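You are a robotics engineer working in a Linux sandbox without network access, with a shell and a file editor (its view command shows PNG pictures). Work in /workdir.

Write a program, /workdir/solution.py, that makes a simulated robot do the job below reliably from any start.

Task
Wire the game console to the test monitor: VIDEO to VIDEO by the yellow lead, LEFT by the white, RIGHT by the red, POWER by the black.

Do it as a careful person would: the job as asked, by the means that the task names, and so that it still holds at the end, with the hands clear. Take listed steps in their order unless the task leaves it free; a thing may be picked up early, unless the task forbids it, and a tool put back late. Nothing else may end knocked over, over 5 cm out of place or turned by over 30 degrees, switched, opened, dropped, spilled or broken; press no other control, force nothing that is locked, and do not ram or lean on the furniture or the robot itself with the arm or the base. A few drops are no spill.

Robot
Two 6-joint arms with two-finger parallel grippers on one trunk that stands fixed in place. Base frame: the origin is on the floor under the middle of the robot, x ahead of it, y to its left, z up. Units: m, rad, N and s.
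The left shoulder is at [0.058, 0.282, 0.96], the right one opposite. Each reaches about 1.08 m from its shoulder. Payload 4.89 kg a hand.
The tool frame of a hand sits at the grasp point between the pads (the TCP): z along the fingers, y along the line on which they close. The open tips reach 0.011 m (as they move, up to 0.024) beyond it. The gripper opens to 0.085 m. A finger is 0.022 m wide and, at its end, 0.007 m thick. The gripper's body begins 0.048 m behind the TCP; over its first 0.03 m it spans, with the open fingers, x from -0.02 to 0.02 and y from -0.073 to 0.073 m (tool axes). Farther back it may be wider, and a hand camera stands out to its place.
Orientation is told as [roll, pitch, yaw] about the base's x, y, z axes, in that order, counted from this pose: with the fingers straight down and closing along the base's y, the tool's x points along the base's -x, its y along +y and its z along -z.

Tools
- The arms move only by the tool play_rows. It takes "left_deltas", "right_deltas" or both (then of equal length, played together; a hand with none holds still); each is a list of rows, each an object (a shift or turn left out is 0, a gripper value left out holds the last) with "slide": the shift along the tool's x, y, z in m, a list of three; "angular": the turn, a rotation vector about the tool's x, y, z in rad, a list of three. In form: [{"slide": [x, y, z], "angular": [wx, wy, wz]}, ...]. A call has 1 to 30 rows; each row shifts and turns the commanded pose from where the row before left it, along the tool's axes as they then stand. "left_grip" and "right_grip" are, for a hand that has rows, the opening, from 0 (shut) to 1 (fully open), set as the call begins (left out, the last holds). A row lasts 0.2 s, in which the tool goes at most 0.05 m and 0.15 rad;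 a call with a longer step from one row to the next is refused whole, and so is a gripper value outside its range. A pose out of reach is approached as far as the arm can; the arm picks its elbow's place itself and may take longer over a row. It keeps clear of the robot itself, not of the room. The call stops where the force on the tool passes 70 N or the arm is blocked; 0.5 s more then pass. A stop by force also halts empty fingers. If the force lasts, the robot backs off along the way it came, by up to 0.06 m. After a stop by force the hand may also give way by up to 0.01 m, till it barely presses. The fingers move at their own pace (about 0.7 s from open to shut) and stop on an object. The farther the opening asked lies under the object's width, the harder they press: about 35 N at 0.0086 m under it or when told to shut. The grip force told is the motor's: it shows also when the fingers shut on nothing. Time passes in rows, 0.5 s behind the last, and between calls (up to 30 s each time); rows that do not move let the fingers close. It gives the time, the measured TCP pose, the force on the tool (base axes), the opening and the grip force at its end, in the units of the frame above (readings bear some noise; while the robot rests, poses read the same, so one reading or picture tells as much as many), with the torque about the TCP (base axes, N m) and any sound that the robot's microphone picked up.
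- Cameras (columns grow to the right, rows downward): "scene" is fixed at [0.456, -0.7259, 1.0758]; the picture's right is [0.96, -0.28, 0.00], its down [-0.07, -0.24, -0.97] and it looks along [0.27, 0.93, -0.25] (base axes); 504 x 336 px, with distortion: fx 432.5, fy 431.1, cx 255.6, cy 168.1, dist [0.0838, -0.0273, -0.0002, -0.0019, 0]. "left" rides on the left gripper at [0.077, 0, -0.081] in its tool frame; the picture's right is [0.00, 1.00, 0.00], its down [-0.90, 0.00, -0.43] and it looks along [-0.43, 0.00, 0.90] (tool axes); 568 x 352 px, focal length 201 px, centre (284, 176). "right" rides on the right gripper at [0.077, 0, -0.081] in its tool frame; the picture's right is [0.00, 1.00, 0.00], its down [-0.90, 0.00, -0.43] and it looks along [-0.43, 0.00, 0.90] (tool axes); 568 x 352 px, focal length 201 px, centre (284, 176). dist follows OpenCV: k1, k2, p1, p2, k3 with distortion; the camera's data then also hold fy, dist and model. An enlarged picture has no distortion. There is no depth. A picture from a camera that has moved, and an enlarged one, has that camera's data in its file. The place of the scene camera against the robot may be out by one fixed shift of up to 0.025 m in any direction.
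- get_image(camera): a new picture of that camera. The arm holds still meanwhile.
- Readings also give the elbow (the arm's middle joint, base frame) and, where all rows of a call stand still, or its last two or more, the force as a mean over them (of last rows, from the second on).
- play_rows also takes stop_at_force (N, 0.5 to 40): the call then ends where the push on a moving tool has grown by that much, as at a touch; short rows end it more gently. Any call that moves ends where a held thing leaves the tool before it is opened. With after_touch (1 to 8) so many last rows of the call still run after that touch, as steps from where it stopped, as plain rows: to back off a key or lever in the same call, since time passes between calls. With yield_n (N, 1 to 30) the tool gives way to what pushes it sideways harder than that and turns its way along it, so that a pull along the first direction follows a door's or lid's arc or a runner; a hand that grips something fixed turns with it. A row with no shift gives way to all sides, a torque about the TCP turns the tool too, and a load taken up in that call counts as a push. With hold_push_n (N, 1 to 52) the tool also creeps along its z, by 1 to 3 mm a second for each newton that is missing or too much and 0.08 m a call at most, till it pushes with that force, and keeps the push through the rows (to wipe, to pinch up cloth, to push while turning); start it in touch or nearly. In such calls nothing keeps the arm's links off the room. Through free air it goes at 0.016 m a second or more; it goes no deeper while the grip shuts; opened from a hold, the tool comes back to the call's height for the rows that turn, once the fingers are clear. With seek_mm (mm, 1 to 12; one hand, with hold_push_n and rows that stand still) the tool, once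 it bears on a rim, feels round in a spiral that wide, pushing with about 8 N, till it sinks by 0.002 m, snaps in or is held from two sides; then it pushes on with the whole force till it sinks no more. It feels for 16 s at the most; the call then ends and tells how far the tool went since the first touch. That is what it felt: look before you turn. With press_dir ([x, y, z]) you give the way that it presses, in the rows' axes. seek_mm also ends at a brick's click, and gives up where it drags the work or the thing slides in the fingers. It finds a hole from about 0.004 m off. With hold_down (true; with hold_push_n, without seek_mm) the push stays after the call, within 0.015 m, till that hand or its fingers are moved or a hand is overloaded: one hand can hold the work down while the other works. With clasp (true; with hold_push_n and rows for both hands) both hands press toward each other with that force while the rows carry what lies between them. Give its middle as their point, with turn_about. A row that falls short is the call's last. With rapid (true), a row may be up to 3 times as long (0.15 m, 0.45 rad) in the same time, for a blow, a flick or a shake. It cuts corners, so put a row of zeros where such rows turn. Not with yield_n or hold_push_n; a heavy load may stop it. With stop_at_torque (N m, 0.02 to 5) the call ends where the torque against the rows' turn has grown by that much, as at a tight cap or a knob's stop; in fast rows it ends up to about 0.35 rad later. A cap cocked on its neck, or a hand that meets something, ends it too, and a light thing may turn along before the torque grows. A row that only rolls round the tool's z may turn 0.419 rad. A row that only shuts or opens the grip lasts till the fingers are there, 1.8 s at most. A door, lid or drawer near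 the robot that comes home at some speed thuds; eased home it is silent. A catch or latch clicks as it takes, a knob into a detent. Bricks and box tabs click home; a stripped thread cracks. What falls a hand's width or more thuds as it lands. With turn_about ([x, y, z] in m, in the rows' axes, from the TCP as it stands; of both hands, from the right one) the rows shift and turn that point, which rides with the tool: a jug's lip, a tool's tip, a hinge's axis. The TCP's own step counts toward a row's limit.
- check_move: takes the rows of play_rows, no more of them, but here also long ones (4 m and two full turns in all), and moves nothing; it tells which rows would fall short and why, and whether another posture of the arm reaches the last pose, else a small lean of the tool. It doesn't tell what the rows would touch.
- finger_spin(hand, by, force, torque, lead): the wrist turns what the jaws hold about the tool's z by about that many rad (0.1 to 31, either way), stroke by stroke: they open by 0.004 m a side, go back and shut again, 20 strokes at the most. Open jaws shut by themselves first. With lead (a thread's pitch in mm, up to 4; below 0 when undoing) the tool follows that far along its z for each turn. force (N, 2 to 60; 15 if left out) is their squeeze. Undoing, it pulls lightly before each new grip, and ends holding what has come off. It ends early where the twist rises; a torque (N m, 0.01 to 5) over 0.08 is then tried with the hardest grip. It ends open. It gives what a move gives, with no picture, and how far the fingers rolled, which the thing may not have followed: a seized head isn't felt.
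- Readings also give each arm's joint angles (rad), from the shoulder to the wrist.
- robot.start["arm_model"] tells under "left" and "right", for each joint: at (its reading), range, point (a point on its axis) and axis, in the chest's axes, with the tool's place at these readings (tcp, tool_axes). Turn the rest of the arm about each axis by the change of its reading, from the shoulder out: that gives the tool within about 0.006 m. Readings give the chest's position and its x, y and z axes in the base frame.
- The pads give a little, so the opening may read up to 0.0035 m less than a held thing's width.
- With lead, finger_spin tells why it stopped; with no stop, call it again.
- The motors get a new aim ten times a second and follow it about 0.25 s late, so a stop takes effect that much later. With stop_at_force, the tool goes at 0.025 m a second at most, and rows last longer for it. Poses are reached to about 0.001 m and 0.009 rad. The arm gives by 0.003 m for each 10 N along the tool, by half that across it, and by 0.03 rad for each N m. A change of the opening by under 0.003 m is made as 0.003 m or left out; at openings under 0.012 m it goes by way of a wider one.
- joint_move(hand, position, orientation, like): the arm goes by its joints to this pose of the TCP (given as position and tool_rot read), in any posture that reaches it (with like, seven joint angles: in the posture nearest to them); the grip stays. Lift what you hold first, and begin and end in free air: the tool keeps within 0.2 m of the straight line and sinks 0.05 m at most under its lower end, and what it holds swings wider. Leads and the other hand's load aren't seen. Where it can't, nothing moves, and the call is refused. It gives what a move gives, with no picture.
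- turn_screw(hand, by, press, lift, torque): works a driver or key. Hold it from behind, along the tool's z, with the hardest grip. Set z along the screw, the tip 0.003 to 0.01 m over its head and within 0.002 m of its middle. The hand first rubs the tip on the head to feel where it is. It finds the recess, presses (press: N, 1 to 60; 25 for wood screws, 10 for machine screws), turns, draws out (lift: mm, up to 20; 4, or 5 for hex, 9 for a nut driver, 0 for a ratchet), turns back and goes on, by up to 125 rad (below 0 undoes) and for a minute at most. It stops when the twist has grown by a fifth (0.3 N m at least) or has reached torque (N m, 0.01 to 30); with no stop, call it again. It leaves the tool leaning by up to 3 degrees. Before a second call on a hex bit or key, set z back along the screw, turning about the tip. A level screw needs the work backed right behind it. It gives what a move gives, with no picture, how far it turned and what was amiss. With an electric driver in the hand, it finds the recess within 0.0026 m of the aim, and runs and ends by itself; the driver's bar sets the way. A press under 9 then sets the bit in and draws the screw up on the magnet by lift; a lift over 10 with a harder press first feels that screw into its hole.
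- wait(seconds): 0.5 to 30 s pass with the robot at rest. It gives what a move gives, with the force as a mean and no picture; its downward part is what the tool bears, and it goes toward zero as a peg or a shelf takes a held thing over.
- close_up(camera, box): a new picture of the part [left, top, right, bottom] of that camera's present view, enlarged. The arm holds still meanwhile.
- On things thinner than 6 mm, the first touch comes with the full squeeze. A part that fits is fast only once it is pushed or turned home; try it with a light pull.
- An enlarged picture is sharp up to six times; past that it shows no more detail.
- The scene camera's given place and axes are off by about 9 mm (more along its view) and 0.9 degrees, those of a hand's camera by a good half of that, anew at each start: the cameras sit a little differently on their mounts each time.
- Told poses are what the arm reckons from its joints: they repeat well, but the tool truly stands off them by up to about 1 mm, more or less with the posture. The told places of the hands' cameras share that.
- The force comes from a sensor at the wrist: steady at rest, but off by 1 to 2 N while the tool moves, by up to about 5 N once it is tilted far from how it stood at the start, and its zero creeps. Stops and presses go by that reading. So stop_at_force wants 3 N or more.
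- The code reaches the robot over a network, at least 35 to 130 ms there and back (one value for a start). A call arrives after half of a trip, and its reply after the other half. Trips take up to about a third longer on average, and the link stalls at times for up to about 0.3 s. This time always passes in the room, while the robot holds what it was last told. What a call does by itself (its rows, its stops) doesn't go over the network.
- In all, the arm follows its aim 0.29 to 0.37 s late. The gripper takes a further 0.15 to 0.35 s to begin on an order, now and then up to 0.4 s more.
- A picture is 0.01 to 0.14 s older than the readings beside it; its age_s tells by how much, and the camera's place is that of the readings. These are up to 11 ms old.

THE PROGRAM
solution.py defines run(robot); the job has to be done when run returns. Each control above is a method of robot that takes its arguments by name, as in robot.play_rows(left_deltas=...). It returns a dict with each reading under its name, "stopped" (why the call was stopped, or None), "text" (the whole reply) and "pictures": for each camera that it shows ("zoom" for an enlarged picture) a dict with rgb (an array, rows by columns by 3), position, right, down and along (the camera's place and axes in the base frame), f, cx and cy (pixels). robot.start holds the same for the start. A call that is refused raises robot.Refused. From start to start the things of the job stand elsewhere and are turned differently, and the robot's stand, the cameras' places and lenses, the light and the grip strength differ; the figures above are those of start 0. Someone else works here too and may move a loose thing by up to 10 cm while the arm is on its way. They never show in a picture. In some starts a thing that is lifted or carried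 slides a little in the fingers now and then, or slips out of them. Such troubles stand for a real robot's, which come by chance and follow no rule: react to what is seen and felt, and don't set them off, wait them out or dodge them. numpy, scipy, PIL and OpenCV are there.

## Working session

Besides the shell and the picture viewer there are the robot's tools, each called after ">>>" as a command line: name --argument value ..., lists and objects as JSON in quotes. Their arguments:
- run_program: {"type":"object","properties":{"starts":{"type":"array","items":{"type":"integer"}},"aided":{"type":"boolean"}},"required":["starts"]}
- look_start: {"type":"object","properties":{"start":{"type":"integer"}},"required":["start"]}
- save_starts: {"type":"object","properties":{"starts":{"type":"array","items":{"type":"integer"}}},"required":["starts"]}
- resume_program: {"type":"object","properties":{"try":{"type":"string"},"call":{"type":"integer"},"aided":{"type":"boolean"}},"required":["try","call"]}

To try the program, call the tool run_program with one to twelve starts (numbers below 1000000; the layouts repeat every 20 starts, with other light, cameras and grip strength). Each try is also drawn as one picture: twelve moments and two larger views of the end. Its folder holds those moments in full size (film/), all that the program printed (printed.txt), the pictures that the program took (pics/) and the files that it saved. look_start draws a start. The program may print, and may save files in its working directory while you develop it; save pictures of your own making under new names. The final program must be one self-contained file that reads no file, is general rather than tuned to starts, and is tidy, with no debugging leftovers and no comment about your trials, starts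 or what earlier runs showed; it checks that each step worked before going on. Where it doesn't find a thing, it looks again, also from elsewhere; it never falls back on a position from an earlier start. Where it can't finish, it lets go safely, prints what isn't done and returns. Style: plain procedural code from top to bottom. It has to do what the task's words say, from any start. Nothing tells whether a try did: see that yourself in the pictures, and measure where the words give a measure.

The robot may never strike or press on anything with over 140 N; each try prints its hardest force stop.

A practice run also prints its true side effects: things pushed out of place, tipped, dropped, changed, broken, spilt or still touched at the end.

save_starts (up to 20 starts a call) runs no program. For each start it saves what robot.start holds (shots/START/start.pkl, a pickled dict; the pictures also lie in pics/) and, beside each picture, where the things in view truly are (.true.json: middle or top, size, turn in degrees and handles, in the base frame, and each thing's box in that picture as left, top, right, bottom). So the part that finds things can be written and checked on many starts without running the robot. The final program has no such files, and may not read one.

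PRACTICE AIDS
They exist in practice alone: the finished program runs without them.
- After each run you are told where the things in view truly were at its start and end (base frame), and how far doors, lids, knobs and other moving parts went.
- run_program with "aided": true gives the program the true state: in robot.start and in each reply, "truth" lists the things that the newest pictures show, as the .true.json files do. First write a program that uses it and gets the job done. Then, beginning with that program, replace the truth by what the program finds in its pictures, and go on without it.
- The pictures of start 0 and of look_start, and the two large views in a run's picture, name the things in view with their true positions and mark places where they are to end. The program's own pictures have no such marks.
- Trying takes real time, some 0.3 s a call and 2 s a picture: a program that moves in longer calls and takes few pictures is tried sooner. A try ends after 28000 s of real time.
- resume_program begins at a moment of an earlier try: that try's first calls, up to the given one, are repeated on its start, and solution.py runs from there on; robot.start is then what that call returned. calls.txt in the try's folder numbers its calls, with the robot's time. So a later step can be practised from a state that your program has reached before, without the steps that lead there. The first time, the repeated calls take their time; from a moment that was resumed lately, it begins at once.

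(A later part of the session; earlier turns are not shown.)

>>> run_program --starts '[101,102,104,105,107,108,109,110]'

```text
start 101: the program ran to its end; ended at 373 s after 337 calls; force stops 0; side effects: none; picture: runs/010_start101/film.png
truly, at the start (base frame, m): white lead middle [0.633, 0.294, 0.743]; white plug middle [0.754, 0.273, 0.746], turned -115.0 degrees; white plug middle [0.721, 0.216, 0.746], turned -115.0 degrees; black lead middle [0.633, 0.119, 0.743]; black plug middle [0.749, 0.152, 0.746], turned -89.0 degrees; black plug middle [0.743, 0.086, 0.746], turned -89.0 degrees; red lead middle [0.583, -0.04, 0.743]; red plug middle [0.704, -0.018, 0.746], turned -95.0 degrees; red plug middle [0.693, -0.083, 0.746], turned -95.0 degrees; yellow lead middle [0.59, -0.159, 0.743]; yellow plug middle [0.71, -0.132, 0.746], turned -93.0 degrees; yellow plug middle [0.701, -0.198, 0.746], turned -93.0 degrees; yellow arcade button middle [0.585, 0.544, 0.755], turned -90.0 degrees; blue arcade button middle [0.647, 0.544, 0.755], turned -90.0 degrees; test monitor middle [0.865, -0.085, 0.847], turned -90.0 degrees; black arcade button middle [0.71, 0.546, 0.755], turned -90.0 degrees
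truly, at the end (base frame, m): white lead middle [0.68, 0.049, 0.757]; white plug middle [0.789, 0.137, 0.774], turned -90.0 degrees; white plug middle [0.788, -0.041, 0.774], turned -90.0 degrees; black lead middle [0.687, 0.113, 0.756]; black plug middle [0.787, 0.225, 0.774], turned -90.0 degrees; black plug middle [0.786, 0.003, 0.774], turned -90.0 degrees; red lead middle [0.686, -0.018, 0.757]; red plug middle [0.789, 0.093, 0.774], turned -90.0 degrees; red plug middle [0.789, -0.129, 0.774], turned -90.0 degrees; yellow lead middle [0.695, 0.047, 0.762]; yellow plug middle [0.789, 0.181, 0.774], turned -90.0 degrees; yellow plug middle [0.789, -0.085, 0.774], turned -90.0 degrees; test monitor middle [0.865, -0.085, 0.847], turned -90.0 degrees; contact rubber middle [0.739, -0.404, 0.756], turned -90.0 degrees; game console middle [0.866, 0.159, 0.772], turned -90.0 degrees; blue arcade button middle [0.647, 0.544, 0.755], turned -90.0 degrees
861 -0.3174  4.6547] [-0.5575 -0.514  -0.1425  4.81  ] 0.65
   front error [-0.0011  0.0004 -0.    ]
   push short 0.0017 [-3.1 -0.4  0.6]  heard: snap True
      doubt -0.07  heard: snap
survey 5 yC? yM wM lost: [] -> ('white', 'monitor')
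   direct right [ 0.6047  0.0397  0.7478 -1.2722  0.0255] [ 0.586  -0.0229  0.7467 -0.9     0.    ]
   close look [ 0.6047  0.0395  0.7479 -1.2645 -0.0271] 0.65
   rings True [-0.0002  0.0001  0.    ]
   held [0.509  0.     1.1026 0.3993] [ 0.7985  0.3503  1.5841 -0.154 ] 0.72
   held [ 0.7985  0.3503  1.5841 -0.154 ] [ 1.7134  0.4146  1.5172 -0.0901] 0.63
   front error [ 0.0003 -0.0002 -0.0002]
   push short 0.0008 [-13.1   1.4   0.7]  heard: snap False
      doubt -0.08  heard: snap
survey 6 yC? yM lost: [] -> ('yellow', 'console')
   pull ('right', array([ 0.6663, -0.1219,  0.7412]), array([ 0.6548, -0.1497,  0.7412]))
   cord seen [[0.  0.  0.  0.  0.  0.  0.  0.  0.4 1.  1.  1.  1.  1.  1.  1.  0.7 0.  0.  0.  0.  0.  0.  0.  0. ]]
      doubt -0.06 
survey 6 yC yM lost: [] -> ('yellow', 'console')
   relay right [ 0.6913 -0.1515  0.7462 -0.05    0.0086] [0.5711 0.0599 0.7467 0.9    0.    ]
   close look [ 0.6913 -0.1514  0.7461 -0.0505  0.0044] 1.0
      doubt -0.08 
survey 6 yC yM lost: [] -> ('yellow', 'monitor')
   direct right [ 0.6983 -0.1957  0.7458 -0.3625  0.0008] [ 0.586  -0.0086  0.7467 -0.9     0.    ]
   close look [ 0.6984 -0.1958  0.7458 -0.3607  0.0016] 1.0
   rings True [-0.0006  0.0001  0.    ]
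   held [-0.3988  0.      1.3367  0.0569] [-0.8205  0.3352  1.0917 -0.2353] 0.76
   held [-0.8205  0.3352  1.0917 -0.2353] [-0.9006  0.1642  1.422  -0.3019] 0.75
   held [-0.9006  0.1642  1.422  -0.3019] [-0.8403  0.3591  1.3655 -0.1965] 0.73
   front error [-0.0005  0.0008 -0.0002]
   push short 0.0002 [-13.   -0.9  -1.4]  heard: snap False
      doubt 0.0  heard: snap
survey 7 yC lost: [] -> ('yellow', 'console')
   direct left [0.5745 0.0618 0.7463 1.5062 0.0171] [0.5861 0.0901 0.7467 0.9    0.    ]
   close look [0.5748 0.0619 0.7462 1.5075 0.0295] 0.97
   rings True [-0.0001 -0.0002  0.    ]
   held [ 0.0891  0.      0.216  -0.057 ] [-0.2261 -0.5721  0.6522 -0.1001] 0.73
   held [-0.2261 -0.5721  0.6522 -0.1001] [-0.171  -0.1666  0.4418 -0.2236] 0.69
   held [-0.171  -0.1666  0.4418 -0.2236] [-0.5175 -0.1325  0.6006 -0.1654] 0.72
   front error [ 0.0009 -0.0003 -0.0005]
   push short 0.0023 [-15.9   2.6   2.6]  heard: snap False
      doubt -0.05  heard: snap
survey 8  lost: [] -> None
real 772 cpu 48

start 102: the program ran to its end; ended at 397 s after 336 calls; force stops 0; side effects: none; picture: runs/010_start102/film.png
truly, at the start (base frame, m): white lead middle [0.536, 0.269, 0.743]; white plug middle [0.624, 0.353, 0.746], turned -62.0 degrees; white plug middle [0.65, 0.292, 0.746], turned -62.0 degrees; black lead middle [0.495, 0.148, 0.744]; black plug middle [0.59, 0.222, 0.746], turned -68.0 degrees; black plug middle [0.609, 0.158, 0.746], turned -67.0 degrees; red lead middle [0.501, 0.096, 0.744]; red plug middle [0.623, 0.072, 0.746], turned -116.0 degrees; red plug middle [0.587, 0.017, 0.746], turned -116.0 degrees; yellow lead middle [0.531, -0.124, 0.743]; yellow plug middle [0.654, -0.116, 0.746], turned -101.0 degrees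; yellow plug middle [0.635, -0.18, 0.746], turned -101.0 degrees; test monitor middle [0.765, -0.035, 0.847], turned -90.0 degrees; yellow arcade button middle [0.485, 0.594, 0.755], turned -90.0 degrees; blue arcade button middle [0.547, 0.594, 0.755], turned -90.0 degrees; black arcade button middle [0.61, 0.596, 0.755], turned -90.0 degrees
truly, at the end (base frame, m): white lead middle [0.581, 0.099, 0.758]; white plug middle [0.689, 0.193, 0.774], turned -90.0 degrees; white plug middle [0.689, 0.009, 0.774], turned -90.0 degrees; black lead middle [0.588, 0.166, 0.757]; black plug middle [0.687, 0.281, 0.774], turned -90.0 degrees; black plug middle [0.686, 0.053, 0.774], turned -91.0 degrees; red lead middle [0.587, 0.035, 0.757]; red plug middle [0.689, 0.149, 0.774], turned -90.0 degrees; red plug middle [0.689, -0.079, 0.774], turned -90.0 degrees; yellow lead middle [0.597, 0.101, 0.76]; yellow plug middle [0.689, 0.237, 0.774], turned -90.0 degrees; yellow plug middle [0.689, -0.035, 0.774], turned -90.0 degrees; test monitor middle [0.765, -0.035, 0.847], turned -90.0 degrees; contact rubber middle [0.639, -0.354, 0.756], turned -90.0 degrees; blue arcade button middle [0.547, 0.594, 0.755], turned -90.0 degrees; game console middle [0.766, 0.215, 0.772], turned -90.0 degrees
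 -0.4093  0.372 ] 0.69
   front error [-0.0016 -0.      0.    ]
   push short 0.0007 [-15.6   0.1   3.6]  heard: snap False
      doubt -0.11  heard: snap
survey 6 wC wM? lost: [] -> ('white', 'monitor')
   pull ('left', array([0.5224, 0.2156, 0.7414]), array([0.5012, 0.1944, 0.7414]))
   cord seen [[0.  0.  0.  0.  0.  0.  0.  0.1 1.  1.  1.  1.  1.  1.  0.  0.  0.  0.  0.  0.  0.  0.  0.  0.  0. ]]
      doubt -0.04 
survey 6 wC wM? lost: [] -> ('white', 'monitor')
   pull ('left', array([0.5025, 0.1912, 0.7414]), array([0.4813, 0.17  , 0.7414]))
   cord seen [[0.  0.  0.  0.  0.  0.  0.  0.  0.1 1.  1.  1.  1.  1.  1.  0.1 0.  0.  0.  0.  0.  0.  0.  0.  0. ]]
      doubt -0.05 
survey 6 wC wM? lost: [] -> ('white', 'monitor')
   pull ('left', array([0.4868, 0.1693, 0.7414]), array([0.4676, 0.1231, 0.7414]))
   cord seen [[0.  0.  0.  0.  0.  0.  0.  0.  1.  1.  1.  1.  1.  1.  0.2 0.  0.  0.  0.  0.  0.  0.  0.  0.  0. ]]
      doubt -0.08 
survey 6 wC wM? lost: [] -> ('white', 'monitor')
   pull ('left', array([0.502 , 0.1698, 0.7414]), array([0.4558, 0.1507, 0.7414]))
   cord seen [[0.  0.  0.  0.  0.  0.  0.  0.  0.4 1.  1.  1.  1.  1.  1.  0.  0.  0.  0.  0.  0.  0.  0.  0.  0. ]]
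      doubt -0.11 
survey 6 wC wM lost: [] -> ('white', 'monitor')
   direct left [ 0.5143  0.2088  0.7489  0.7848 -0.01  ] [ 0.4856  0.0336  0.7469 -0.9     0.    ]
   close look [ 0.5145  0.2084  0.7476  0.7778 -0.0608] 0.75
   rings True [-0.0009 -0.0007  0.    ]
   held [0.374  0.     0.65   0.1707] [-0.9603 -0.0756  0.0024  0.4966] 0.74
   held [-0.9603 -0.0756  0.0024  0.4966] [-1.4312 -0.5268  0.3697  0.417 ] 0.74
   held [-1.4312 -0.5268  0.3697  0.417 ] [-1.6479 -0.3072  0.5816  0.3482] 0.72
   front error [ 0.0006 -0.0006  0.0002]
   push short 0.0017 [-13.3   1.3   2.2]  heard: snap False
      doubt -0.08  heard: snap
survey 7 wC lost: [] -> ('white', 'console')
   direct left [ 0.5288  0.2543  0.7487  1.3673 -0.1254] [0.4854 0.1697 0.7469 0.9    0.    ]
   close look [ 0.5294  0.2541  0.7475  1.414  -0.0221] 0.67
   rings True [-0.0007 -0.0005  0.    ]
   held [-0.8428  0.      0.5654 -0.3438] [-1.6366 -0.5215 -0.1292  0.1674] 0.72
   held [-1.6366 -0.5215 -0.1292  0.1674] [-1.4315 -0.3608 -0.3754  0.2636] 0.66
   held [-1.4315 -0.3608 -0.3754  0.2636] [-2.4166 -0.3131  0.0182  0.0494] 0.67
   front error [-0.0001 -0.      0.0006]
   push short 0.0018 [-2.3  0.3 -0.1]  heard: snap True
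      doubt -0.01  heard: snap
survey 8  lost: [] -> None
real 799 cpu 44

start 104: the program ran to its end; ended at 480 s after 428 calls; force stops 0; side effects: none; picture: runs/010_start104/film.png
truly, at the start (base frame, m): white lead middle [0.527, 0.087, 0.743]; white plug middle [0.631, 0.15, 0.746], turned -74.0 degrees; white plug middle [0.645, 0.085, 0.746], turned -77.0 degrees; black lead middle [0.494, -0.009, 0.743]; black plug middle [0.607, 0.037, 0.746], turned -85.0 degrees; black plug middle [0.606, -0.029, 0.746], turned -84.0 degrees; red lead middle [0.488, -0.171, 0.743]; red plug middle [0.571, -0.08, 0.746], turned -58.0 degrees; red plug middle [0.601, -0.139, 0.746], turned -58.0 degrees; yellow lead middle [0.449, -0.294, 0.743]; yellow plug middle [0.538, -0.211, 0.746], turned -62.0 degrees; yellow plug middle [0.564, -0.272, 0.746], turned -62.0 degrees; test monitor middle [0.765, -0.185, 0.847], turned -90.0 degrees; black arcade button middle [0.61, 0.446, 0.755], turned -90.0 degrees; blue arcade button middle [0.547, 0.444, 0.755], turned -90.0 degrees; contact rubber middle [0.639, -0.504, 0.756], turned -90.0 degrees
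truly, at the end (base frame, m): white lead middle [0.581, -0.048, 0.757]; white plug middle [0.689, 0.043, 0.774], turned -90.0 degrees; white plug middle [0.689, -0.141, 0.774], turned -90.0 degrees; black lead middle [0.587, 0.01, 0.756]; black plug middle [0.685, 0.13, 0.774], turned -88.0 degrees; black plug middle [0.686, -0.097, 0.774], turned -90.0 degrees; red lead middle [0.588, -0.115, 0.756]; red plug middle [0.689, -0.001, 0.774], turned -90.0 degrees; red plug middle [0.689, -0.229, 0.774], turned -90.0 degrees; yellow lead middle [0.597, -0.05, 0.761]; yellow plug middle [0.689, 0.087, 0.774], turned -89.0 degrees; yellow plug middle [0.689, -0.185, 0.774], turned -90.0 degrees; test monitor middle [0.765, -0.185, 0.847], turned -90.0 degrees; blue arcade button middle [0.547, 0.444, 0.755], turned -90.0 degrees; black arcade button middle [0.61, 0.446, 0.755], turned -90.0 degrees; yellow arcade button middle [0.485, 0.444, 0.755], turned -90.0 degrees
46 -0.2123  0.7473  0.4855  0.0211] [ 0.4848 -0.0407  0.7468  0.9     0.    ]
   close look [ 0.5344 -0.2122  0.7471  0.4833 -0.0062] 0.99
      doubt -0.07 
survey 5 yC yM wM? lost: [] -> ('yellow', 'monitor')
   direct right [ 0.5616 -0.2689  0.7476 -0.2411 -0.0134] [ 0.4848 -0.1035  0.7468 -0.9     0.    ]
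   close look [ 0.5613 -0.2686  0.7472 -0.2404 -0.0234] 1.0
   rings True [-0.0003  0.0006  0.    ]
   held [-0.0897  0.      0.2653  0.2863] [-0.4005 -0.1111  0.4762  0.1202] 0.77
   held [-0.4005 -0.1111  0.4762  0.1202] [-0.1405 -0.308   0.3989  0.052 ] 0.7
   held [-0.1405 -0.308   0.3989  0.052 ] [-0.1465 -0.0367  0.3071 -0.1505] 0.71
   front error [ 0.0003 -0.0003 -0.    ]
   push short 0.0012 [-12.5  -0.3   1.1]  heard: snap False
      doubt -0.09  heard: snap
survey 6 yC wM? lost: [] -> ('yellow', 'console')
   direct left [ 0.4901 -0.0349  0.7472  1.3931  0.0111] [ 0.4847 -0.0409  0.7468  0.9     0.    ]
   close look [ 0.4902 -0.035   0.7469  1.3967  0.0131] 1.0
   rings True [0.0004 0.0006 0.    ]
   held [0.7708 0.     0.0252 0.0574] [ 1.1807 -0.0564  0.4139 -0.809 ] 0.79
   held [ 1.1807 -0.0564  0.4139 -0.809 ] [ 1.6482  0.2628  0.4697 -0.6444] 0.77
   front error [ 0.0001  0.0001 -0.0004]
   push short 0.0035 [ 2.  -0.6 -0.3]  True
   push short 0.0004 [-10.1   1.1   2.9]  heard: snap False
      doubt -0.03  heard: snap
survey 7  lost: ['white'] -> None
      doubt -0.02 
survey 7 wM? lost: [] -> ('white', 'monitor')
   pull ('left', array([0.5448, 0.1189, 0.7443]), array([0.5333, 0.0912, 0.7443]))
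   cord seen [[0.  0.  0.  0.  0.  0.  0.  0.  0.  0.  0.  0.9 1.  1.  1.  1.  1.  0.9 0.  0.  0.  0.  0.  0.  0. ]]
      doubt 0.0 
survey 7 wM? lost: [] -> ('white', 'monitor')
   pull ('left', array([0.5061, 0.0003, 0.7413]), array([0.4415, 0.0271, 0.7413]))
   cord seen [[0. 0. 0. 0. 0. 0. 0. 0. 0. 0. 0. 1. 1. 1. 1. 1. 1. 0. 0. 0. 0. 0. 0. 0. 0.]]
      doubt -0.02 
survey 7 wM lost: [] -> ('white', 'monitor')
   direct right [ 0.4735 -0.0354  0.7488 -1.3559 -0.0396] [ 0.485  -0.1171  0.7468 -0.9     0.    ]
   close look [ 0.4734 -0.0354  0.7484 -1.3477 -0.0664] 0.61
   rings True [-0.0007  0.0012  0.    ]
   held [-0.1624  0.      0.4433  0.1718] [-0.8475  0.3729  0.5024  1.1018] 0.68
   held [-0.8475  0.3729  0.5024  1.1018] [-0.7093 -0.2458  1.3194 -0.5479] 0.7
   front error [-0.0006  0.0001 -0.    ]
   push short 0.0016 [-4.  -1.8  1.3]  heard: snap True
      doubt -0.02  heard: snap
survey 8  lost: [] -> None
real 1045 cpu 65

start 105: the program ran to its end; ended at 613 s after 557 calls; force stops 4, the hardest at 95 N; side effects: rig console was pushed out of place; rig monitor was pushed out of place; picture: runs/010_start105/film.png
truly, at the start (base frame, m): white lead middle [0.559, 0.269, 0.743]; white plug middle [0.681, 0.279, 0.746], turned -101.0 degrees; white plug middle [0.663, 0.215, 0.746], turned -101.0 degrees; black lead middle [0.536, 0.126, 0.743]; black plug middle [0.656, 0.133, 0.746], turned -102.0 degrees; black plug middle [0.637, 0.069, 0.746], turned -102.0 degrees; red lead middle [0.538, -0.079, 0.744]; red plug middle [0.654, -0.031, 0.746], turned -80.0 degrees; red plug middle [0.651, -0.094, 0.746], turned -80.0 degrees; yellow lead middle [0.561, -0.164, 0.744]; yellow plug middle [0.675, -0.158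, 0.746], turned -106.0 degrees; yellow plug middle [0.67, -0.221, 0.746], turned -102.0 degrees; test monitor middle [0.815, -0.135, 0.847], turned -90.0 degrees; yellow arcade button middle [0.535, 0.494, 0.755], turned -90.0 degrees; blue arcade button middle [0.597, 0.494, 0.755], turned -90.0 degrees; contact rubber middle [0.689, -0.454, 0.756], turned -90.0 degrees
truly, at the end (base frame, m): white lead middle [0.469, -0.152, 0.758]; white plug middle [0.54, -0.03, 0.774], turned -51.0 degrees; white plug middle [0.586, -0.165, 0.774], turned -75.0 degrees; black lead middle [0.438, -0.091, 0.746]; black plug middle [0.484, 0.037, 0.773], turned -50.0 degrees; black plug middle [0.574, -0.122, 0.774], turned -75.0 degrees; red lead middle [0.489, -0.177, 0.754]; red plug middle [0.568, -0.064, 0.774], turned -52.0 degrees; red plug middle [0.61, -0.25, 0.774], turned -75.0 degrees; yellow lead middle [0.458, -0.201, 0.736]; yellow plug middle [0.598, -0.207, 0.774], turned 105.0 degrees; yellow plug middle [0.419, -0.202, 0.636], turned -172.0 degrees; test monitor middle [0.673, -0.187, 0.847], turned -75.0 degrees; game console middle [0.587, 0.036, 0.772], turned -52.0 degrees; contact rubber middle [0.689, -0.454, 0.756], turned -90.0 degrees; direction key middle [0.6, -0.56, 0.746], turned -70.0 degrees
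close look [ 0.6102 -0.2454  0.7767  0.5487  0.0579] 0.33
      doubt 0.06 
survey 7 yC? lost: [] -> ('yellow', 'console')
   pull ('right', array([ 0.4534, -0.1562,  0.7527]), array([ 0.4648, -0.1284,  0.7527]))
   cord seen [[0.  0.  0.  0.  0.  0.  0.  0.6 1.  1.  1.  1.  1.  1.  1.  0.4 0.  0.  0.  0.  0.  0.  0.  0.  0. ]]
      doubt 0.0 
survey 7 yC? lost: [] -> ('yellow', 'console')
   pull ('right', array([ 0.4787, -0.133 ,  0.7412]), array([ 0.4141, -0.1598,  0.7412]))
   cord seen [[1.  1.  1.  1.  1.  1.  1.  0.9 0.2 0.  0.  0.  0.  0.  0.  0.  0.  0.  0.  0.  0.  0.  0.  0.  0. ]]
      doubt 0.0 
survey 7 yC? lost: [] -> ('yellow', 'console')
   pull ('right', array([ 0.4815, -0.1403,  0.7412]), array([ 0.4353, -0.1595,  0.7412]))
   cord seen [[0. 0. 0. 0. 0. 0. 0. 0. 0. 0. 0. 0. 0. 0. 0. 0. 0. 0. 0. 0. 0. 0. 0. 0. 0.]]
      doubt 0.03 
survey 7  lost: ['yellow'] -> None
      doubt 0.03 
survey 7 yC? lost: [] -> ('yellow', 'console')
   pull ('right', array([ 0.4631, -0.1203,  0.7551]), array([ 0.4746, -0.1481,  0.7551]))
   cord seen [[0.  0.  0.  0.  0.  0.  0.  0.  0.3 1.  1.  1.  1.  1.  1.  1.  1.  0.  0.  0.  0.  0.  0.  0.  0. ]]
      doubt 0.02 
survey 7  lost: ['yellow'] -> None
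      doubt 0.0 
survey 7 yC? lost: [] -> ('yellow', 'console')
   direct right [ 0.6261 -0.1529  0.752   0.1637 -0.3655] [ 0.4626 -0.0066  0.7467  0.9     0.    ]
   close look [ 0.6276 -0.1596  0.7519  0.0298 -0.3246] 0.64
      doubt 0.02 
survey 7 yC? lost: [] -> ('yellow', 'console')
   pull ('right', array([ 0.4857, -0.1446,  0.7412]), array([ 0.4395, -0.1638,  0.7412]))
   cord seen [[0. 0. 0. 0. 0. 0. 0. 0. 0. 0. 0. 0. 0. 0. 0. 0. 0. 0. 0. 0. 0. 0. 0. 0. 0.]]
      doubt 0.04 
survey 7 yC? lost: [] -> ('yellow', 'console')
   pull ('right', array([ 0.4652, -0.1373,  0.7513]), array([ 0.4652, -0.1673,  0.7513]))
   cord seen [[0.  0.  0.  0.  0.  0.  0.  0.  0.  0.  0.  0.2 0.4 0.  0.  0.  0.  0.  0.  0.  0.  0.  0.  0.  0. ]]
      doubt 0.01 
survey 7  lost: ['yellow'] -> None
      doubt 0.0 
survey 7 yC? lost: [] -> ('yellow', 'console')
   pull ('right', array([ 0.475 , -0.1428,  0.7412]), array([ 0.425 , -0.1428,  0.7412]))
   cord seen [[0. 0. 0. 0. 0. 0. 0. 0. 0. 0. 0. 0. 0. 0. 0. 0. 0. 0. 0. 0. 0. 0. 0. 0. 0.]]
      doubt 0.0 
survey 7  lost: ['yellow'] -> None
      doubt 0.0 
survey 7  lost: ['yellow'] -> None
      doubt 0.0 
survey 7  lost: ['yellow'] -> None
Not done: the yellow lead isn't plugged into the console.
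real 1407 cpu 107

start 107: the program ran to its end; ended at 321 s after 282 calls; force stops 0; side effects: none; picture: runs/010_start107/film.png
truly, at the start (base frame, m): white lead middle [0.55, 0.295, 0.743]; white plug middle [0.672, 0.302, 0.746], turned -102.0 degrees; white plug middle [0.652, 0.238, 0.746], turned -102.0 degrees; black lead middle [0.568, 0.057, 0.743]; black plug middle [0.648, 0.148, 0.746], turned -58.0 degrees; black plug middle [0.678, 0.089, 0.746], turned -57.0 degrees; red lead middle [0.528, 0.034, 0.744]; red plug middle [0.645, -0.021, 0.746], turned -126.0 degrees; red plug middle [0.594, -0.049, 0.746], turned -120.0 degrees; yellow lead middle [0.502, -0.15, 0.743]; yellow plug middle [0.613, -0.096, 0.746], turned -79.0 degrees; yellow plug middle [0.619, -0.162, 0.746], turned -79.0 degrees; black arcade button middle [0.66, 0.546, 0.755], turned -90.0 degrees; blue arcade button middle [0.597, 0.544, 0.755], turned -90.0 degrees; yellow arcade button middle [0.535, 0.544, 0.755], turned -90.0 degrees; steel thumb nut middle [0.719, 0.566, 0.746], turned -90.0 degrees
truly, at the end (base frame, m): white lead middle [0.632, 0.056, 0.756]; white plug middle [0.739, 0.153, 0.774], turned -90.0 degrees; white plug middle [0.739, -0.041, 0.774], turned -90.0 degrees; black lead middle [0.64, 0.121, 0.756]; black plug middle [0.737, 0.241, 0.774], turned -90.0 degrees; black plug middle [0.736, 0.003, 0.774], turned -90.0 degrees; red lead middle [0.639, -0.009, 0.757]; red plug middle [0.739, 0.109, 0.774], turned -90.0 degrees; red plug middle [0.739, -0.129, 0.774], turned -90.0 degrees; yellow lead middle [0.65, 0.055, 0.763]; yellow plug middle [0.739, 0.198, 0.774], turned -90.0 degrees; yellow plug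 middle [0.739, -0.085, 0.774], turned -90.0 degrees; test monitor middle [0.815, -0.085, 0.847], turned -90.0 degrees; contact rubber middle [0.689, -0.404, 0.756], turned -90.0 degrees; blue arcade button middle [0.597, 0.544, 0.755], turned -90.0 degrees; game console middle [0.816, 0.176, 0.772], turned -90.0 degrees
.7488  0.3093 -0.0378] [0.5502 0.1198 0.7468 0.9    0.    ]
   close look [ 0.6686  0.2997  0.7481  0.3038 -0.0795] 0.89
   rings True [ 0.0004 -0.0004  0.    ]
   held [ 0.2541  0.     -0.2544  0.0573] [-0.1655 -0.0894  0.6812 -0.2181] 0.74
   held [-0.1655 -0.0894  0.6812 -0.2181] [-0.0898 -0.6439  0.7057 -0.4084] 0.69
   held [-0.0898 -0.6439  0.7057 -0.4084] [-0.1735 -0.4475  0.6128 -0.1814] 0.69
   front error [ 0.0001  0.0001 -0.    ]
   push short 0.0019 [-17.9   1.    4.9]  heard: snap False
      doubt -0.05  heard: snap
survey 5 yC yM wM lost: [] -> ('white', 'monitor')
   direct left [ 0.5535  0.0454  0.7486 -1.2649 -0.012 ] [ 0.5352 -0.006   0.7468 -0.9     0.    ]
   close look [ 0.5532  0.0451  0.7487 -1.2527 -0.0716] 0.88
   rings True [ 0.     -0.0008  0.    ]
   held [-0.1667  0.      0.8439  0.0569] [-0.217  -0.1976  1.3197  0.7855] 0.72
   held [-0.217  -0.1976  1.3197  0.7855] [ 0.4999 -0.2806  1.6721 -0.272 ] 0.73
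   front error [ 0.0007 -0.0005  0.    ]
   push short 0.0012 [-15.6   1.4   3.8]  heard: snap False
      doubt -0.02  heard: snap
survey 6 yC yM lost: [] -> ('yellow', 'console')
   relay right [ 0.6103 -0.0962  0.7459  0.1986 -0.0005] [0.535  0.0759 0.7468 0.9    0.    ]
   close look [ 0.6103 -0.0964  0.7459  0.1942 -0.0009] 1.0
      doubt -0.02 
survey 6 yC yM lost: [] -> ('yellow', 'monitor')
   direct right [ 0.6172 -0.159   0.746  -0.2566 -0.0097] [ 0.5352  0.0081  0.7468 -0.9     0.    ]
   close look [ 0.6175 -0.1592  0.7461 -0.2565 -0.0093] 0.99
   rings True [ 0.     -0.0004  0.    ]
   held [-0.2782  0.      0.3349 -0.0018] [-0.5099 -0.3434  0.1772 -0.2175] 0.77
   held [-0.5099 -0.3434  0.1772 -0.2175] [-0.646  -0.0594  0.4209 -0.1448] 0.72
   held [-0.646  -0.0594  0.4209 -0.1448] [-0.7734 -0.0274  0.4619 -0.2296] 0.71
   front error [-0.0003 -0.      0.0002]
   push short 0.0003 [-14.5  -2.7   2.4]  heard: snap False
      doubt -0.05  heard: snap
survey 7 yC lost: [] -> ('yellow', 'console')
   direct left [0.5392 0.0786 0.7468 1.4273 0.0235] [0.5349 0.0758 0.7468 0.9    0.    ]
   close look [ 0.5393  0.0786  0.7466  1.4218 -0.0129] 1.0
   rings True [ 0.     -0.0002  0.    ]
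   held [-0.2004  0.      0.1849  0.2863] [-0.4717 -0.2688  0.3121 -0.1517] 0.75
   held [-0.4717 -0.2688  0.3121 -0.1517] [-0.7723 -0.1447  0.694  -0.2439] 0.72
   front error [-0.0003  0.0001  0.0001]
   push short 0.0011 [-17.9  -0.1   2.7]  heard: snap False
      doubt -0.04  heard: snap
survey 8  lost: [] -> None
real 665 cpu 37

start 108: the program ran to its end; ended at 325 s after 286 calls; force stops 0; side effects: none; picture: runs/010_start108/film.png
truly, at the start (base frame, m): white lead middle [0.531, 0.207, 0.743]; white plug middle [0.653, 0.204, 0.746], turned -107.0 degrees; white plug middle [0.629, 0.143, 0.746], turned -107.0 degrees; black lead middle [0.574, 0.09, 0.744]; black plug middle [0.693, 0.069, 0.746], turned -119.0 degrees; black plug middle [0.656, 0.014, 0.746], turned -119.0 degrees; red lead middle [0.448, 0.042, 0.74]; red plug middle [0.569, 0.055, 0.746], turned -99.0 degrees; red plug middle [0.553, -0.009, 0.746], turned -99.0 degrees; yellow lead middle [0.518, -0.113, 0.743]; yellow plug middle [0.637, -0.085, 0.746], turned -92.0 degrees; yellow plug middle [0.629, -0.151, 0.746], turned -92.0 degrees; contact rubber middle [0.689, -0.454, 0.756], turned -90.0 degrees; test monitor middle [0.815, -0.135, 0.847], turned -90.0 degrees; pad circuit board middle [0.75, -0.492, 0.758], turned -90.0 degrees; ribbed rest middle [0.72, -0.492, 0.747], turned -90.0 degrees
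truly, at the end (base frame, m): white lead middle [0.631, 0.001, 0.758]; white plug middle [0.739, 0.093, 0.774], turned -90.0 degrees; white plug middle [0.739, -0.091, 0.774], turned -90.0 degrees; black lead middle [0.638, 0.065, 0.756]; black plug middle [0.737, 0.181, 0.774], turned -90.0 degrees; black plug middle [0.736, -0.047, 0.774], turned -90.0 degrees; red lead middle [0.637, -0.064, 0.758]; red plug middle [0.739, 0.049, 0.774], turned -90.0 degrees; red plug middle [0.739, -0.179, 0.774], turned -90.0 degrees; yellow lead middle [0.647, 0.0, 0.759]; yellow plug middle [0.739, 0.137, 0.774], turned -90.0 degrees; yellow plug middle [0.739, -0.135, 0.774], turned -90.0 degrees; test monitor middle [0.815, -0.135, 0.847], turned -90.0 degrees; contact rubber middle [0.689, -0.454, 0.756], turned -90.0 degrees; blue arcade button middle [0.597, 0.494, 0.755], turned -90.0 degrees; game console middle [0.816, 0.115, 0.772], turned -90.0 degrees
ror [ 0.0001  0.0002 -0.0005]
   push short 0.001 [-17.2   1.3   0.4]  heard: snap False
      doubt -0.03  heard: snap
survey 5 rM wC wM? lost: [] -> ('red', 'monitor')
   direct right [ 0.5635 -0.0427  0.7469 -1.2063  0.0393] [ 0.5509 -0.1113  0.7467 -0.9     0.    ]
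   close look [ 0.5633 -0.0427  0.7466 -1.2002  0.0035] 0.98
   rings True [-0.001   0.0005  0.    ]
   held [-0.1845  0.      1.2319 -0.0588] [-0.2867  0.4436  1.1158  0.8129] 0.75
   held [-0.2867  0.4436  1.1158  0.8129] [-0.5519  0.3806  1.7291  0.9518] 0.69
   held [-0.5519  0.3806  1.7291  0.9518] [-0.7199  0.2524  1.2036  0.8096] 0.68
   front error [ 0.0001 -0.0003  0.0001]
   push short 0.0007 [-16.1   0.3   2.3]  heard: snap False
      doubt -0.15  heard: snap
survey 6 wC wM? lost: [] -> ('white', 'monitor')
   pull ('left', array([0.5861, 0.1551, 0.7412]), array([0.5648, 0.1763, 0.7412]))
   cord seen [[0.  0.  0.  0.  0.  0.  0.  0.  0.  0.4 1.  1.  1.  1.  1.  0.9 0.  0.  0.  0.  0.  0.  0.  0.  0. ]]
      doubt -0.13 
survey 6 wC wM lost: [] -> ('white', 'monitor')
   relay left [ 0.6079  0.1768  0.7482  0.0091 -0.0035] [ 0.5358 -0.052   0.7467 -0.9     0.    ]
   close look [ 0.6081  0.1771  0.747   0.0122 -0.0698] 0.91
      doubt -0.15 
survey 6 wC wM lost: [] -> ('white', 'console')
   direct left [ 0.6505  0.2012  0.7474  0.3603 -0.0155] [0.5508 0.0684 0.7467 0.9    0.    ]
   close look [ 0.6505  0.2014  0.7467  0.3613 -0.0476] 0.79
   rings False [0. 0. 0.]
   held [ 0.241   0.      1.2025 -0.2297] [-1.0231  0.1008  1.3074 -0.0684] 0.72
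   held [-1.0231  0.1008  1.3074 -0.0684] [-1.5089 -0.0019  1.2805 -0.236 ] 0.59
   held [-1.5089 -0.0019  1.2805 -0.236 ] [-2.4365  0.1142  1.482  -0.3274] 0.59
   front error [-0.001  -0.0002  0.0001]
   push short 0.0032 [-0.5  0.2 -0.5]  heard: snap True
      doubt -0.08  heard: snap
survey 7 wM lost: [] -> ('white', 'monitor')
   direct right [ 0.5379 -0.0512  0.7486 -1.3965  0.0211] [ 0.5357 -0.0674  0.7467 -0.9     0.    ]
   close look [ 0.5379 -0.0512  0.7483 -1.383  -0.068 ] 0.61
   rings True [-0.0007  0.0004  0.    ]
   held [ 0.4238  0.      0.7594 -0.4584] [-0.1427  0.1164  1.3024 -1.0029] 0.71
   held [-0.1427  0.1164  1.3024 -1.0029] [-0.0771  0.2095  1.1155  1.1126] 0.71
   held [-0.0771  0.2095  1.1155  1.1126] [0.786  0.3531 0.4973 2.5996] 0.67
   front error [-0.0003  0.      0.0002]
   push short 0.0007 [-13.9  -2.2   3.9]  heard: snap False
      doubt -0.04  heard: snap
survey 8  lost: [] -> None
real 697 cpu 43

start 109: the program ran to its end; ended at 335 s after 298 calls; force stops 0; side effects: none; picture: runs/010_start109/film.png
truly, at the start (base frame, m): white lead middle [0.532, 0.277, 0.743]; white plug middle [0.645, 0.231, 0.746], turned -127.0 degrees; white plug middle [0.601, 0.182, 0.746], turned -127.0 degrees; black lead middle [0.572, 0.11, 0.743]; black plug middle [0.692, 0.103, 0.746], turned -109.0 degrees; black plug middle [0.665, 0.042, 0.746], turned -109.0 degrees; red lead middle [0.51, -0.041, 0.743]; red plug middle [0.629, -0.011, 0.746], turned -91.0 degrees; red plug middle [0.621, -0.077, 0.746], turned -91.0 degrees; yellow lead middle [0.585, -0.16, 0.743]; yellow plug middle [0.706, -0.14, 0.746], turned -96.0 degrees; yellow plug middle [0.693, -0.205, 0.746], turned -96.0 degrees;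 test monitor middle [0.815, -0.085, 0.847], turned -90.0 degrees; contact rubber middle [0.689, -0.404, 0.756], turned -90.0 degrees; ribbed rest middle [0.72, -0.442, 0.747], turned -90.0 degrees; pad circuit board middle [0.75, -0.442, 0.758], turned -90.0 degrees
truly, at the end (base frame, m): white lead middle [0.631, 0.051, 0.757]; white plug middle [0.739, 0.143, 0.774], turned -90.0 degrees; white plug middle [0.739, -0.041, 0.774], turned -90.0 degrees; black lead middle [0.638, 0.117, 0.756]; black plug middle [0.737, 0.231, 0.774], turned -90.0 degrees; black plug middle [0.736, 0.003, 0.774], turned -90.0 degrees; red lead middle [0.637, -0.015, 0.757]; red plug middle [0.739, 0.099, 0.774], turned -90.0 degrees; red plug middle [0.739, -0.129, 0.774], turned -90.0 degrees; yellow lead middle [0.646, 0.05, 0.762]; yellow plug middle [0.739, 0.187, 0.774], turned -90.0 degrees; yellow plug middle [0.738, -0.085, 0.774], turned -90.0 degrees; test monitor middle [0.815, -0.085, 0.847], turned -90.0 degrees; contact rubber middle [0.689, -0.404, 0.756], turned -90.0 degrees; blue arcade button middle [0.597, 0.544, 0.755], turned -90.0 degrees; game console middle [0.816, 0.165, 0.772], turned -90.0 degrees
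 0.2507  0.0803] [ 7.0616 -0.086  -0.0585  1.3333] 0.68
   front error [-0.0002 -0.0001 -0.0001]
   push short 0.0003 [-13.7   1.7   2.7]  heard: snap False
      doubt -0.04  heard: snap
survey 5 yC? yM wM lost: [] -> ('white', 'monitor')
   direct right [ 0.5397 -0.0178  0.7468 -1.4243  0.0849] [ 0.5349 -0.0179  0.7461 -0.9     0.    ]
   close look [ 0.5395 -0.0182  0.7475 -1.3928 -0.0508] 0.79
   rings True [0.0002 0.0004 0.    ]
   held [-0.5431  0.      1.0697  0.4012] [-0.7894  0.0756  1.6158 -0.1982] 0.77
   held [-0.7894  0.0756  1.6158 -0.1982] [-0.8278  0.1405  1.9154 -0.2351] 0.68
   held [-0.8278  0.1405  1.9154 -0.2351] [ 0.0066  0.0612  1.2876 -0.0336] 0.67
   front error [ 0.0005  0.0003 -0.0002]
   push short 0.0007 [-11.6   0.    2.1]  heard: snap False
      doubt -0.13  heard: snap
survey 6 yC? yM lost: [] -> ('yellow', 'console')
   pull ('right', array([ 0.6346, -0.1315,  0.7406]), array([ 0.5884, -0.1507,  0.7406]))
   cord seen [[0.  0.  0.  0.  0.  0.  0.  0.  0.  0.  0.  0.8 1.  1.  1.  1.  1.  1.  1.  0.1 0.  0.  0.  0.  0. ]]
      doubt -0.06 
survey 6 yC yM lost: [] -> ('yellow', 'console')
   relay right [ 0.6561 -0.1569  0.7458 -0.0984  0.0094] [0.5199 0.0294 0.7461 0.9    0.    ]
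   close look [ 0.6563 -0.1569  0.7458 -0.1006  0.0015] 0.99
      doubt -0.1 
survey 6 yC yM lost: [] -> ('yellow', 'monitor')
   direct right [ 0.6865 -0.2028  0.7455 -0.2532  0.0019] [ 0.5348 -0.0337  0.7461 -0.9     0.    ]
   close look [ 0.6865 -0.2024  0.7459 -0.2525  0.0044] 0.98
   rings True [-0.0003  0.0004  0.    ]
   held [ 0.1923  0.      0.3835 -0.1135] [-0.3003 -0.0978  0.6087 -0.8666] 0.74
   held [-0.3003 -0.0978  0.6087 -0.8666] [ 0.1783  0.0144  0.6457 -0.7488] 0.76
   front error [0.0006 0.0004 0.0003]
   push short 0.0001 [-13.6   0.2   3.1]  heard: snap False
      doubt -0.06  heard: snap
survey 7 yC lost: [] -> ('yellow', 'console')
   direct left [0.5234 0.0352 0.7464 1.4919 0.0615] [0.5348 0.0746 0.7461 0.9    0.    ]
   close look [0.5234 0.0351 0.7461 1.49   0.0214] 1.0
   rings True [ 0.0001 -0.0001  0.    ]
   held [-0.087   0.      0.2814 -0.1148] [-0.4715 -0.3531  0.295  -0.1469] 0.78
   held [-0.4715 -0.3531  0.295  -0.1469] [-0.2667 -0.2104  0.4872 -0.235 ] 0.74
   held [-0.2667 -0.2104  0.4872 -0.235 ] [-0.0677 -0.0627  0.2693  0.0111] 0.74
   front error [-0.0001 -0.0006 -0.0007]
   push short 0.0008 [-15.6   2.8   3.4]  heard: snap False
      doubt -0.07  heard: snap
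survey 8  lost: [] -> None
real 712 cpu 38

start 110: the program ran to its end; ended at 379 s after 348 calls; force stops 0; side effects: none; picture: runs/010_start110/film.png
truly, at the start (base frame, m): white lead middle [0.533, 0.216, 0.743]; white plug middle [0.647, 0.261, 0.746], turned -84.0 degrees; white plug middle [0.648, 0.195, 0.746], turned -84.0 degrees; black lead middle [0.541, 0.086, 0.743]; black plug middle [0.658, 0.116, 0.746], turned -91.0 degrees; black plug middle [0.65, 0.05, 0.746], turned -91.0 degrees; red lead middle [0.526, -0.014, 0.743]; red plug middle [0.648, -0.003, 0.746], turned -100.0 degrees; red plug middle [0.631, -0.067, 0.746], turned -100.0 degrees; yellow lead middle [0.589, -0.254, 0.743]; yellow plug middle [0.687, -0.18, 0.746], turned -68.0 degrees; yellow plug middle [0.706, -0.244, 0.746], turned -68.0 degrees; test monitor middle [0.803, -0.094, 0.847], turned -91.0 degrees; game console middle [0.796, 0.156, 0.772], turned -90.0 degrees; contact rubber middle [0.689, -0.404, 0.756], turned -90.0 degrees; blue arcade button middle [0.597, 0.544, 0.755], turned -90.0 degrees
truly, at the end (base frame, m): white lead middle [0.626, 0.046, 0.758]; white plug middle [0.739, 0.134, 0.774], turned -90.0 degrees; white plug middle [0.728, -0.049, 0.774], turned -91.0 degrees; black lead middle [0.632, 0.111, 0.757]; black plug middle [0.737, 0.222, 0.774], turned -90.0 degrees; black plug middle [0.726, -0.005, 0.774], turned -91.0 degrees; red lead middle [0.631, -0.021, 0.756]; red plug middle [0.739, 0.09, 0.774], turned -90.0 degrees; red plug middle [0.726, -0.137, 0.774], turned -91.0 degrees; yellow lead middle [0.641, 0.044, 0.76]; yellow plug middle [0.739, 0.178, 0.774], turned -89.0 degrees; yellow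 plug middle [0.727, -0.093, 0.774], turned -91.0 degrees; test monitor middle [0.803, -0.094, 0.847], turned -91.0 degrees; contact rubber middle [0.689, -0.404, 0.756], turned -90.0 degrees; game console middle [0.816, 0.156, 0.772], turned -90.0 degrees; blue arcade button middle [0.597, 0.544, 0.755], turned -90.0 degrees
-0.0001]
   push short 0.0004 [-13.3  -2.9   0.9]  heard: snap False
      doubt -0.12  heard: snap
survey 5 yC lost: ['white'] -> ('yellow', 'console')
   direct left [ 0.5292 -0.0036  0.7465  1.4032  0.0159] [0.5301 0.0677 0.7465 0.9    0.    ]
   close look [ 0.5292 -0.0036  0.7466  1.4018  0.0145] 1.0
   rings True [-0.0002 -0.0004  0.    ]
   held [-0.0795  0.      0.6479  0.2865] [-0.5342  0.1947 -0.2635  3.1198] 0.74
   held [-0.5342  0.1947 -0.2635  3.1198] [-0.7192  0.2057 -0.2908  3.0078] 0.74
   held [-0.7192  0.2057 -0.2908  3.0078] [-0.9238  0.0334 -0.31    2.9553] 0.74
   front error [-0.0007 -0.0006 -0.0007]
   push short 0.0048 [-1.  -0.2  0.7]  True
   push short 0.0008 [-15.7   0.4   3.4]  heard: snap False
      doubt -0.09  heard: snap
survey 6  lost: ['white'] -> None
      doubt 0.0 
survey 6  lost: ['white'] -> None
      doubt -0.08 
survey 6  lost: ['white'] -> None
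      doubt -0.07 
survey 6 wC wM? lost: [] -> ('white', 'monitor')
   pull ('left', array([0.5831, 0.1861, 0.741 ]), array([0.5531, 0.1861, 0.741 ]))
   cord seen [[0. 0. 0. 0. 0. 0. 0. 0. 0. 1. 1. 1. 1. 1. 1. 1. 0. 0. 0. 0. 0. 0. 0. 0. 0.]]
      doubt -0.02 
survey 6 wC wM lost: [] -> ('white', 'monitor')
   relay left [ 0.6075  0.2216  0.7474  0.5697 -0.0618] [ 0.5299  0.0046  0.7465 -0.9     0.    ]
   close look [ 0.6076  0.2216  0.7472  0.5694 -0.0612] 0.8
      doubt -0.07 
survey 6 wC wM lost: [] -> ('white', 'console')
   direct left [ 0.6425  0.2603  0.7478  0.3837 -0.0257] [0.5303 0.1117 0.7465 0.9    0.    ]
   close look [ 0.6429  0.2603  0.7472  0.3803 -0.0603] 0.8
   rings True [-0.0003 -0.0005  0.    ]
   held [ 0.4847  0.      0.8753 -0.1147] [0.3661 0.1133 0.5915 1.2484] 0.73
   held [0.3661 0.1133 0.5915 1.2484] [-0.4582  0.1124  0.8103  0.1359] 0.71
   front error [-0.0006  0.0002  0.0004]
   push short 0.0014 [-15.2   0.3   2.9]  heard: snap False
      doubt -0.03  heard: snap
survey 7 wM lost: [] -> ('white', 'monitor')
   direct right [ 0.5332  0.0038  0.7478 -1.427  -0.0165] [ 0.5302 -0.0257  0.7465 -0.9     0.    ]
   close look [ 0.5336  0.0039  0.7474 -1.4232 -0.0667] 0.56
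   rings True [-0.0002 -0.      0.    ]
   held [ 0.3563  0.      0.4766 -0.1146] [ 0.503   0.1306  1.2219 -0.7074] 0.8
   held [ 0.503   0.1306  1.2219 -0.7074] [ 0.1699  0.2536  0.965  -0.8002] 0.7
   front error [-0.0001  0.0002 -0.0004]
   push short 0.0021 [-16.8  -3.7   0.9]  heard: snap False
      doubt -0.04  heard: snap
survey 8  lost: [] -> None
real 801 cpu 55
```

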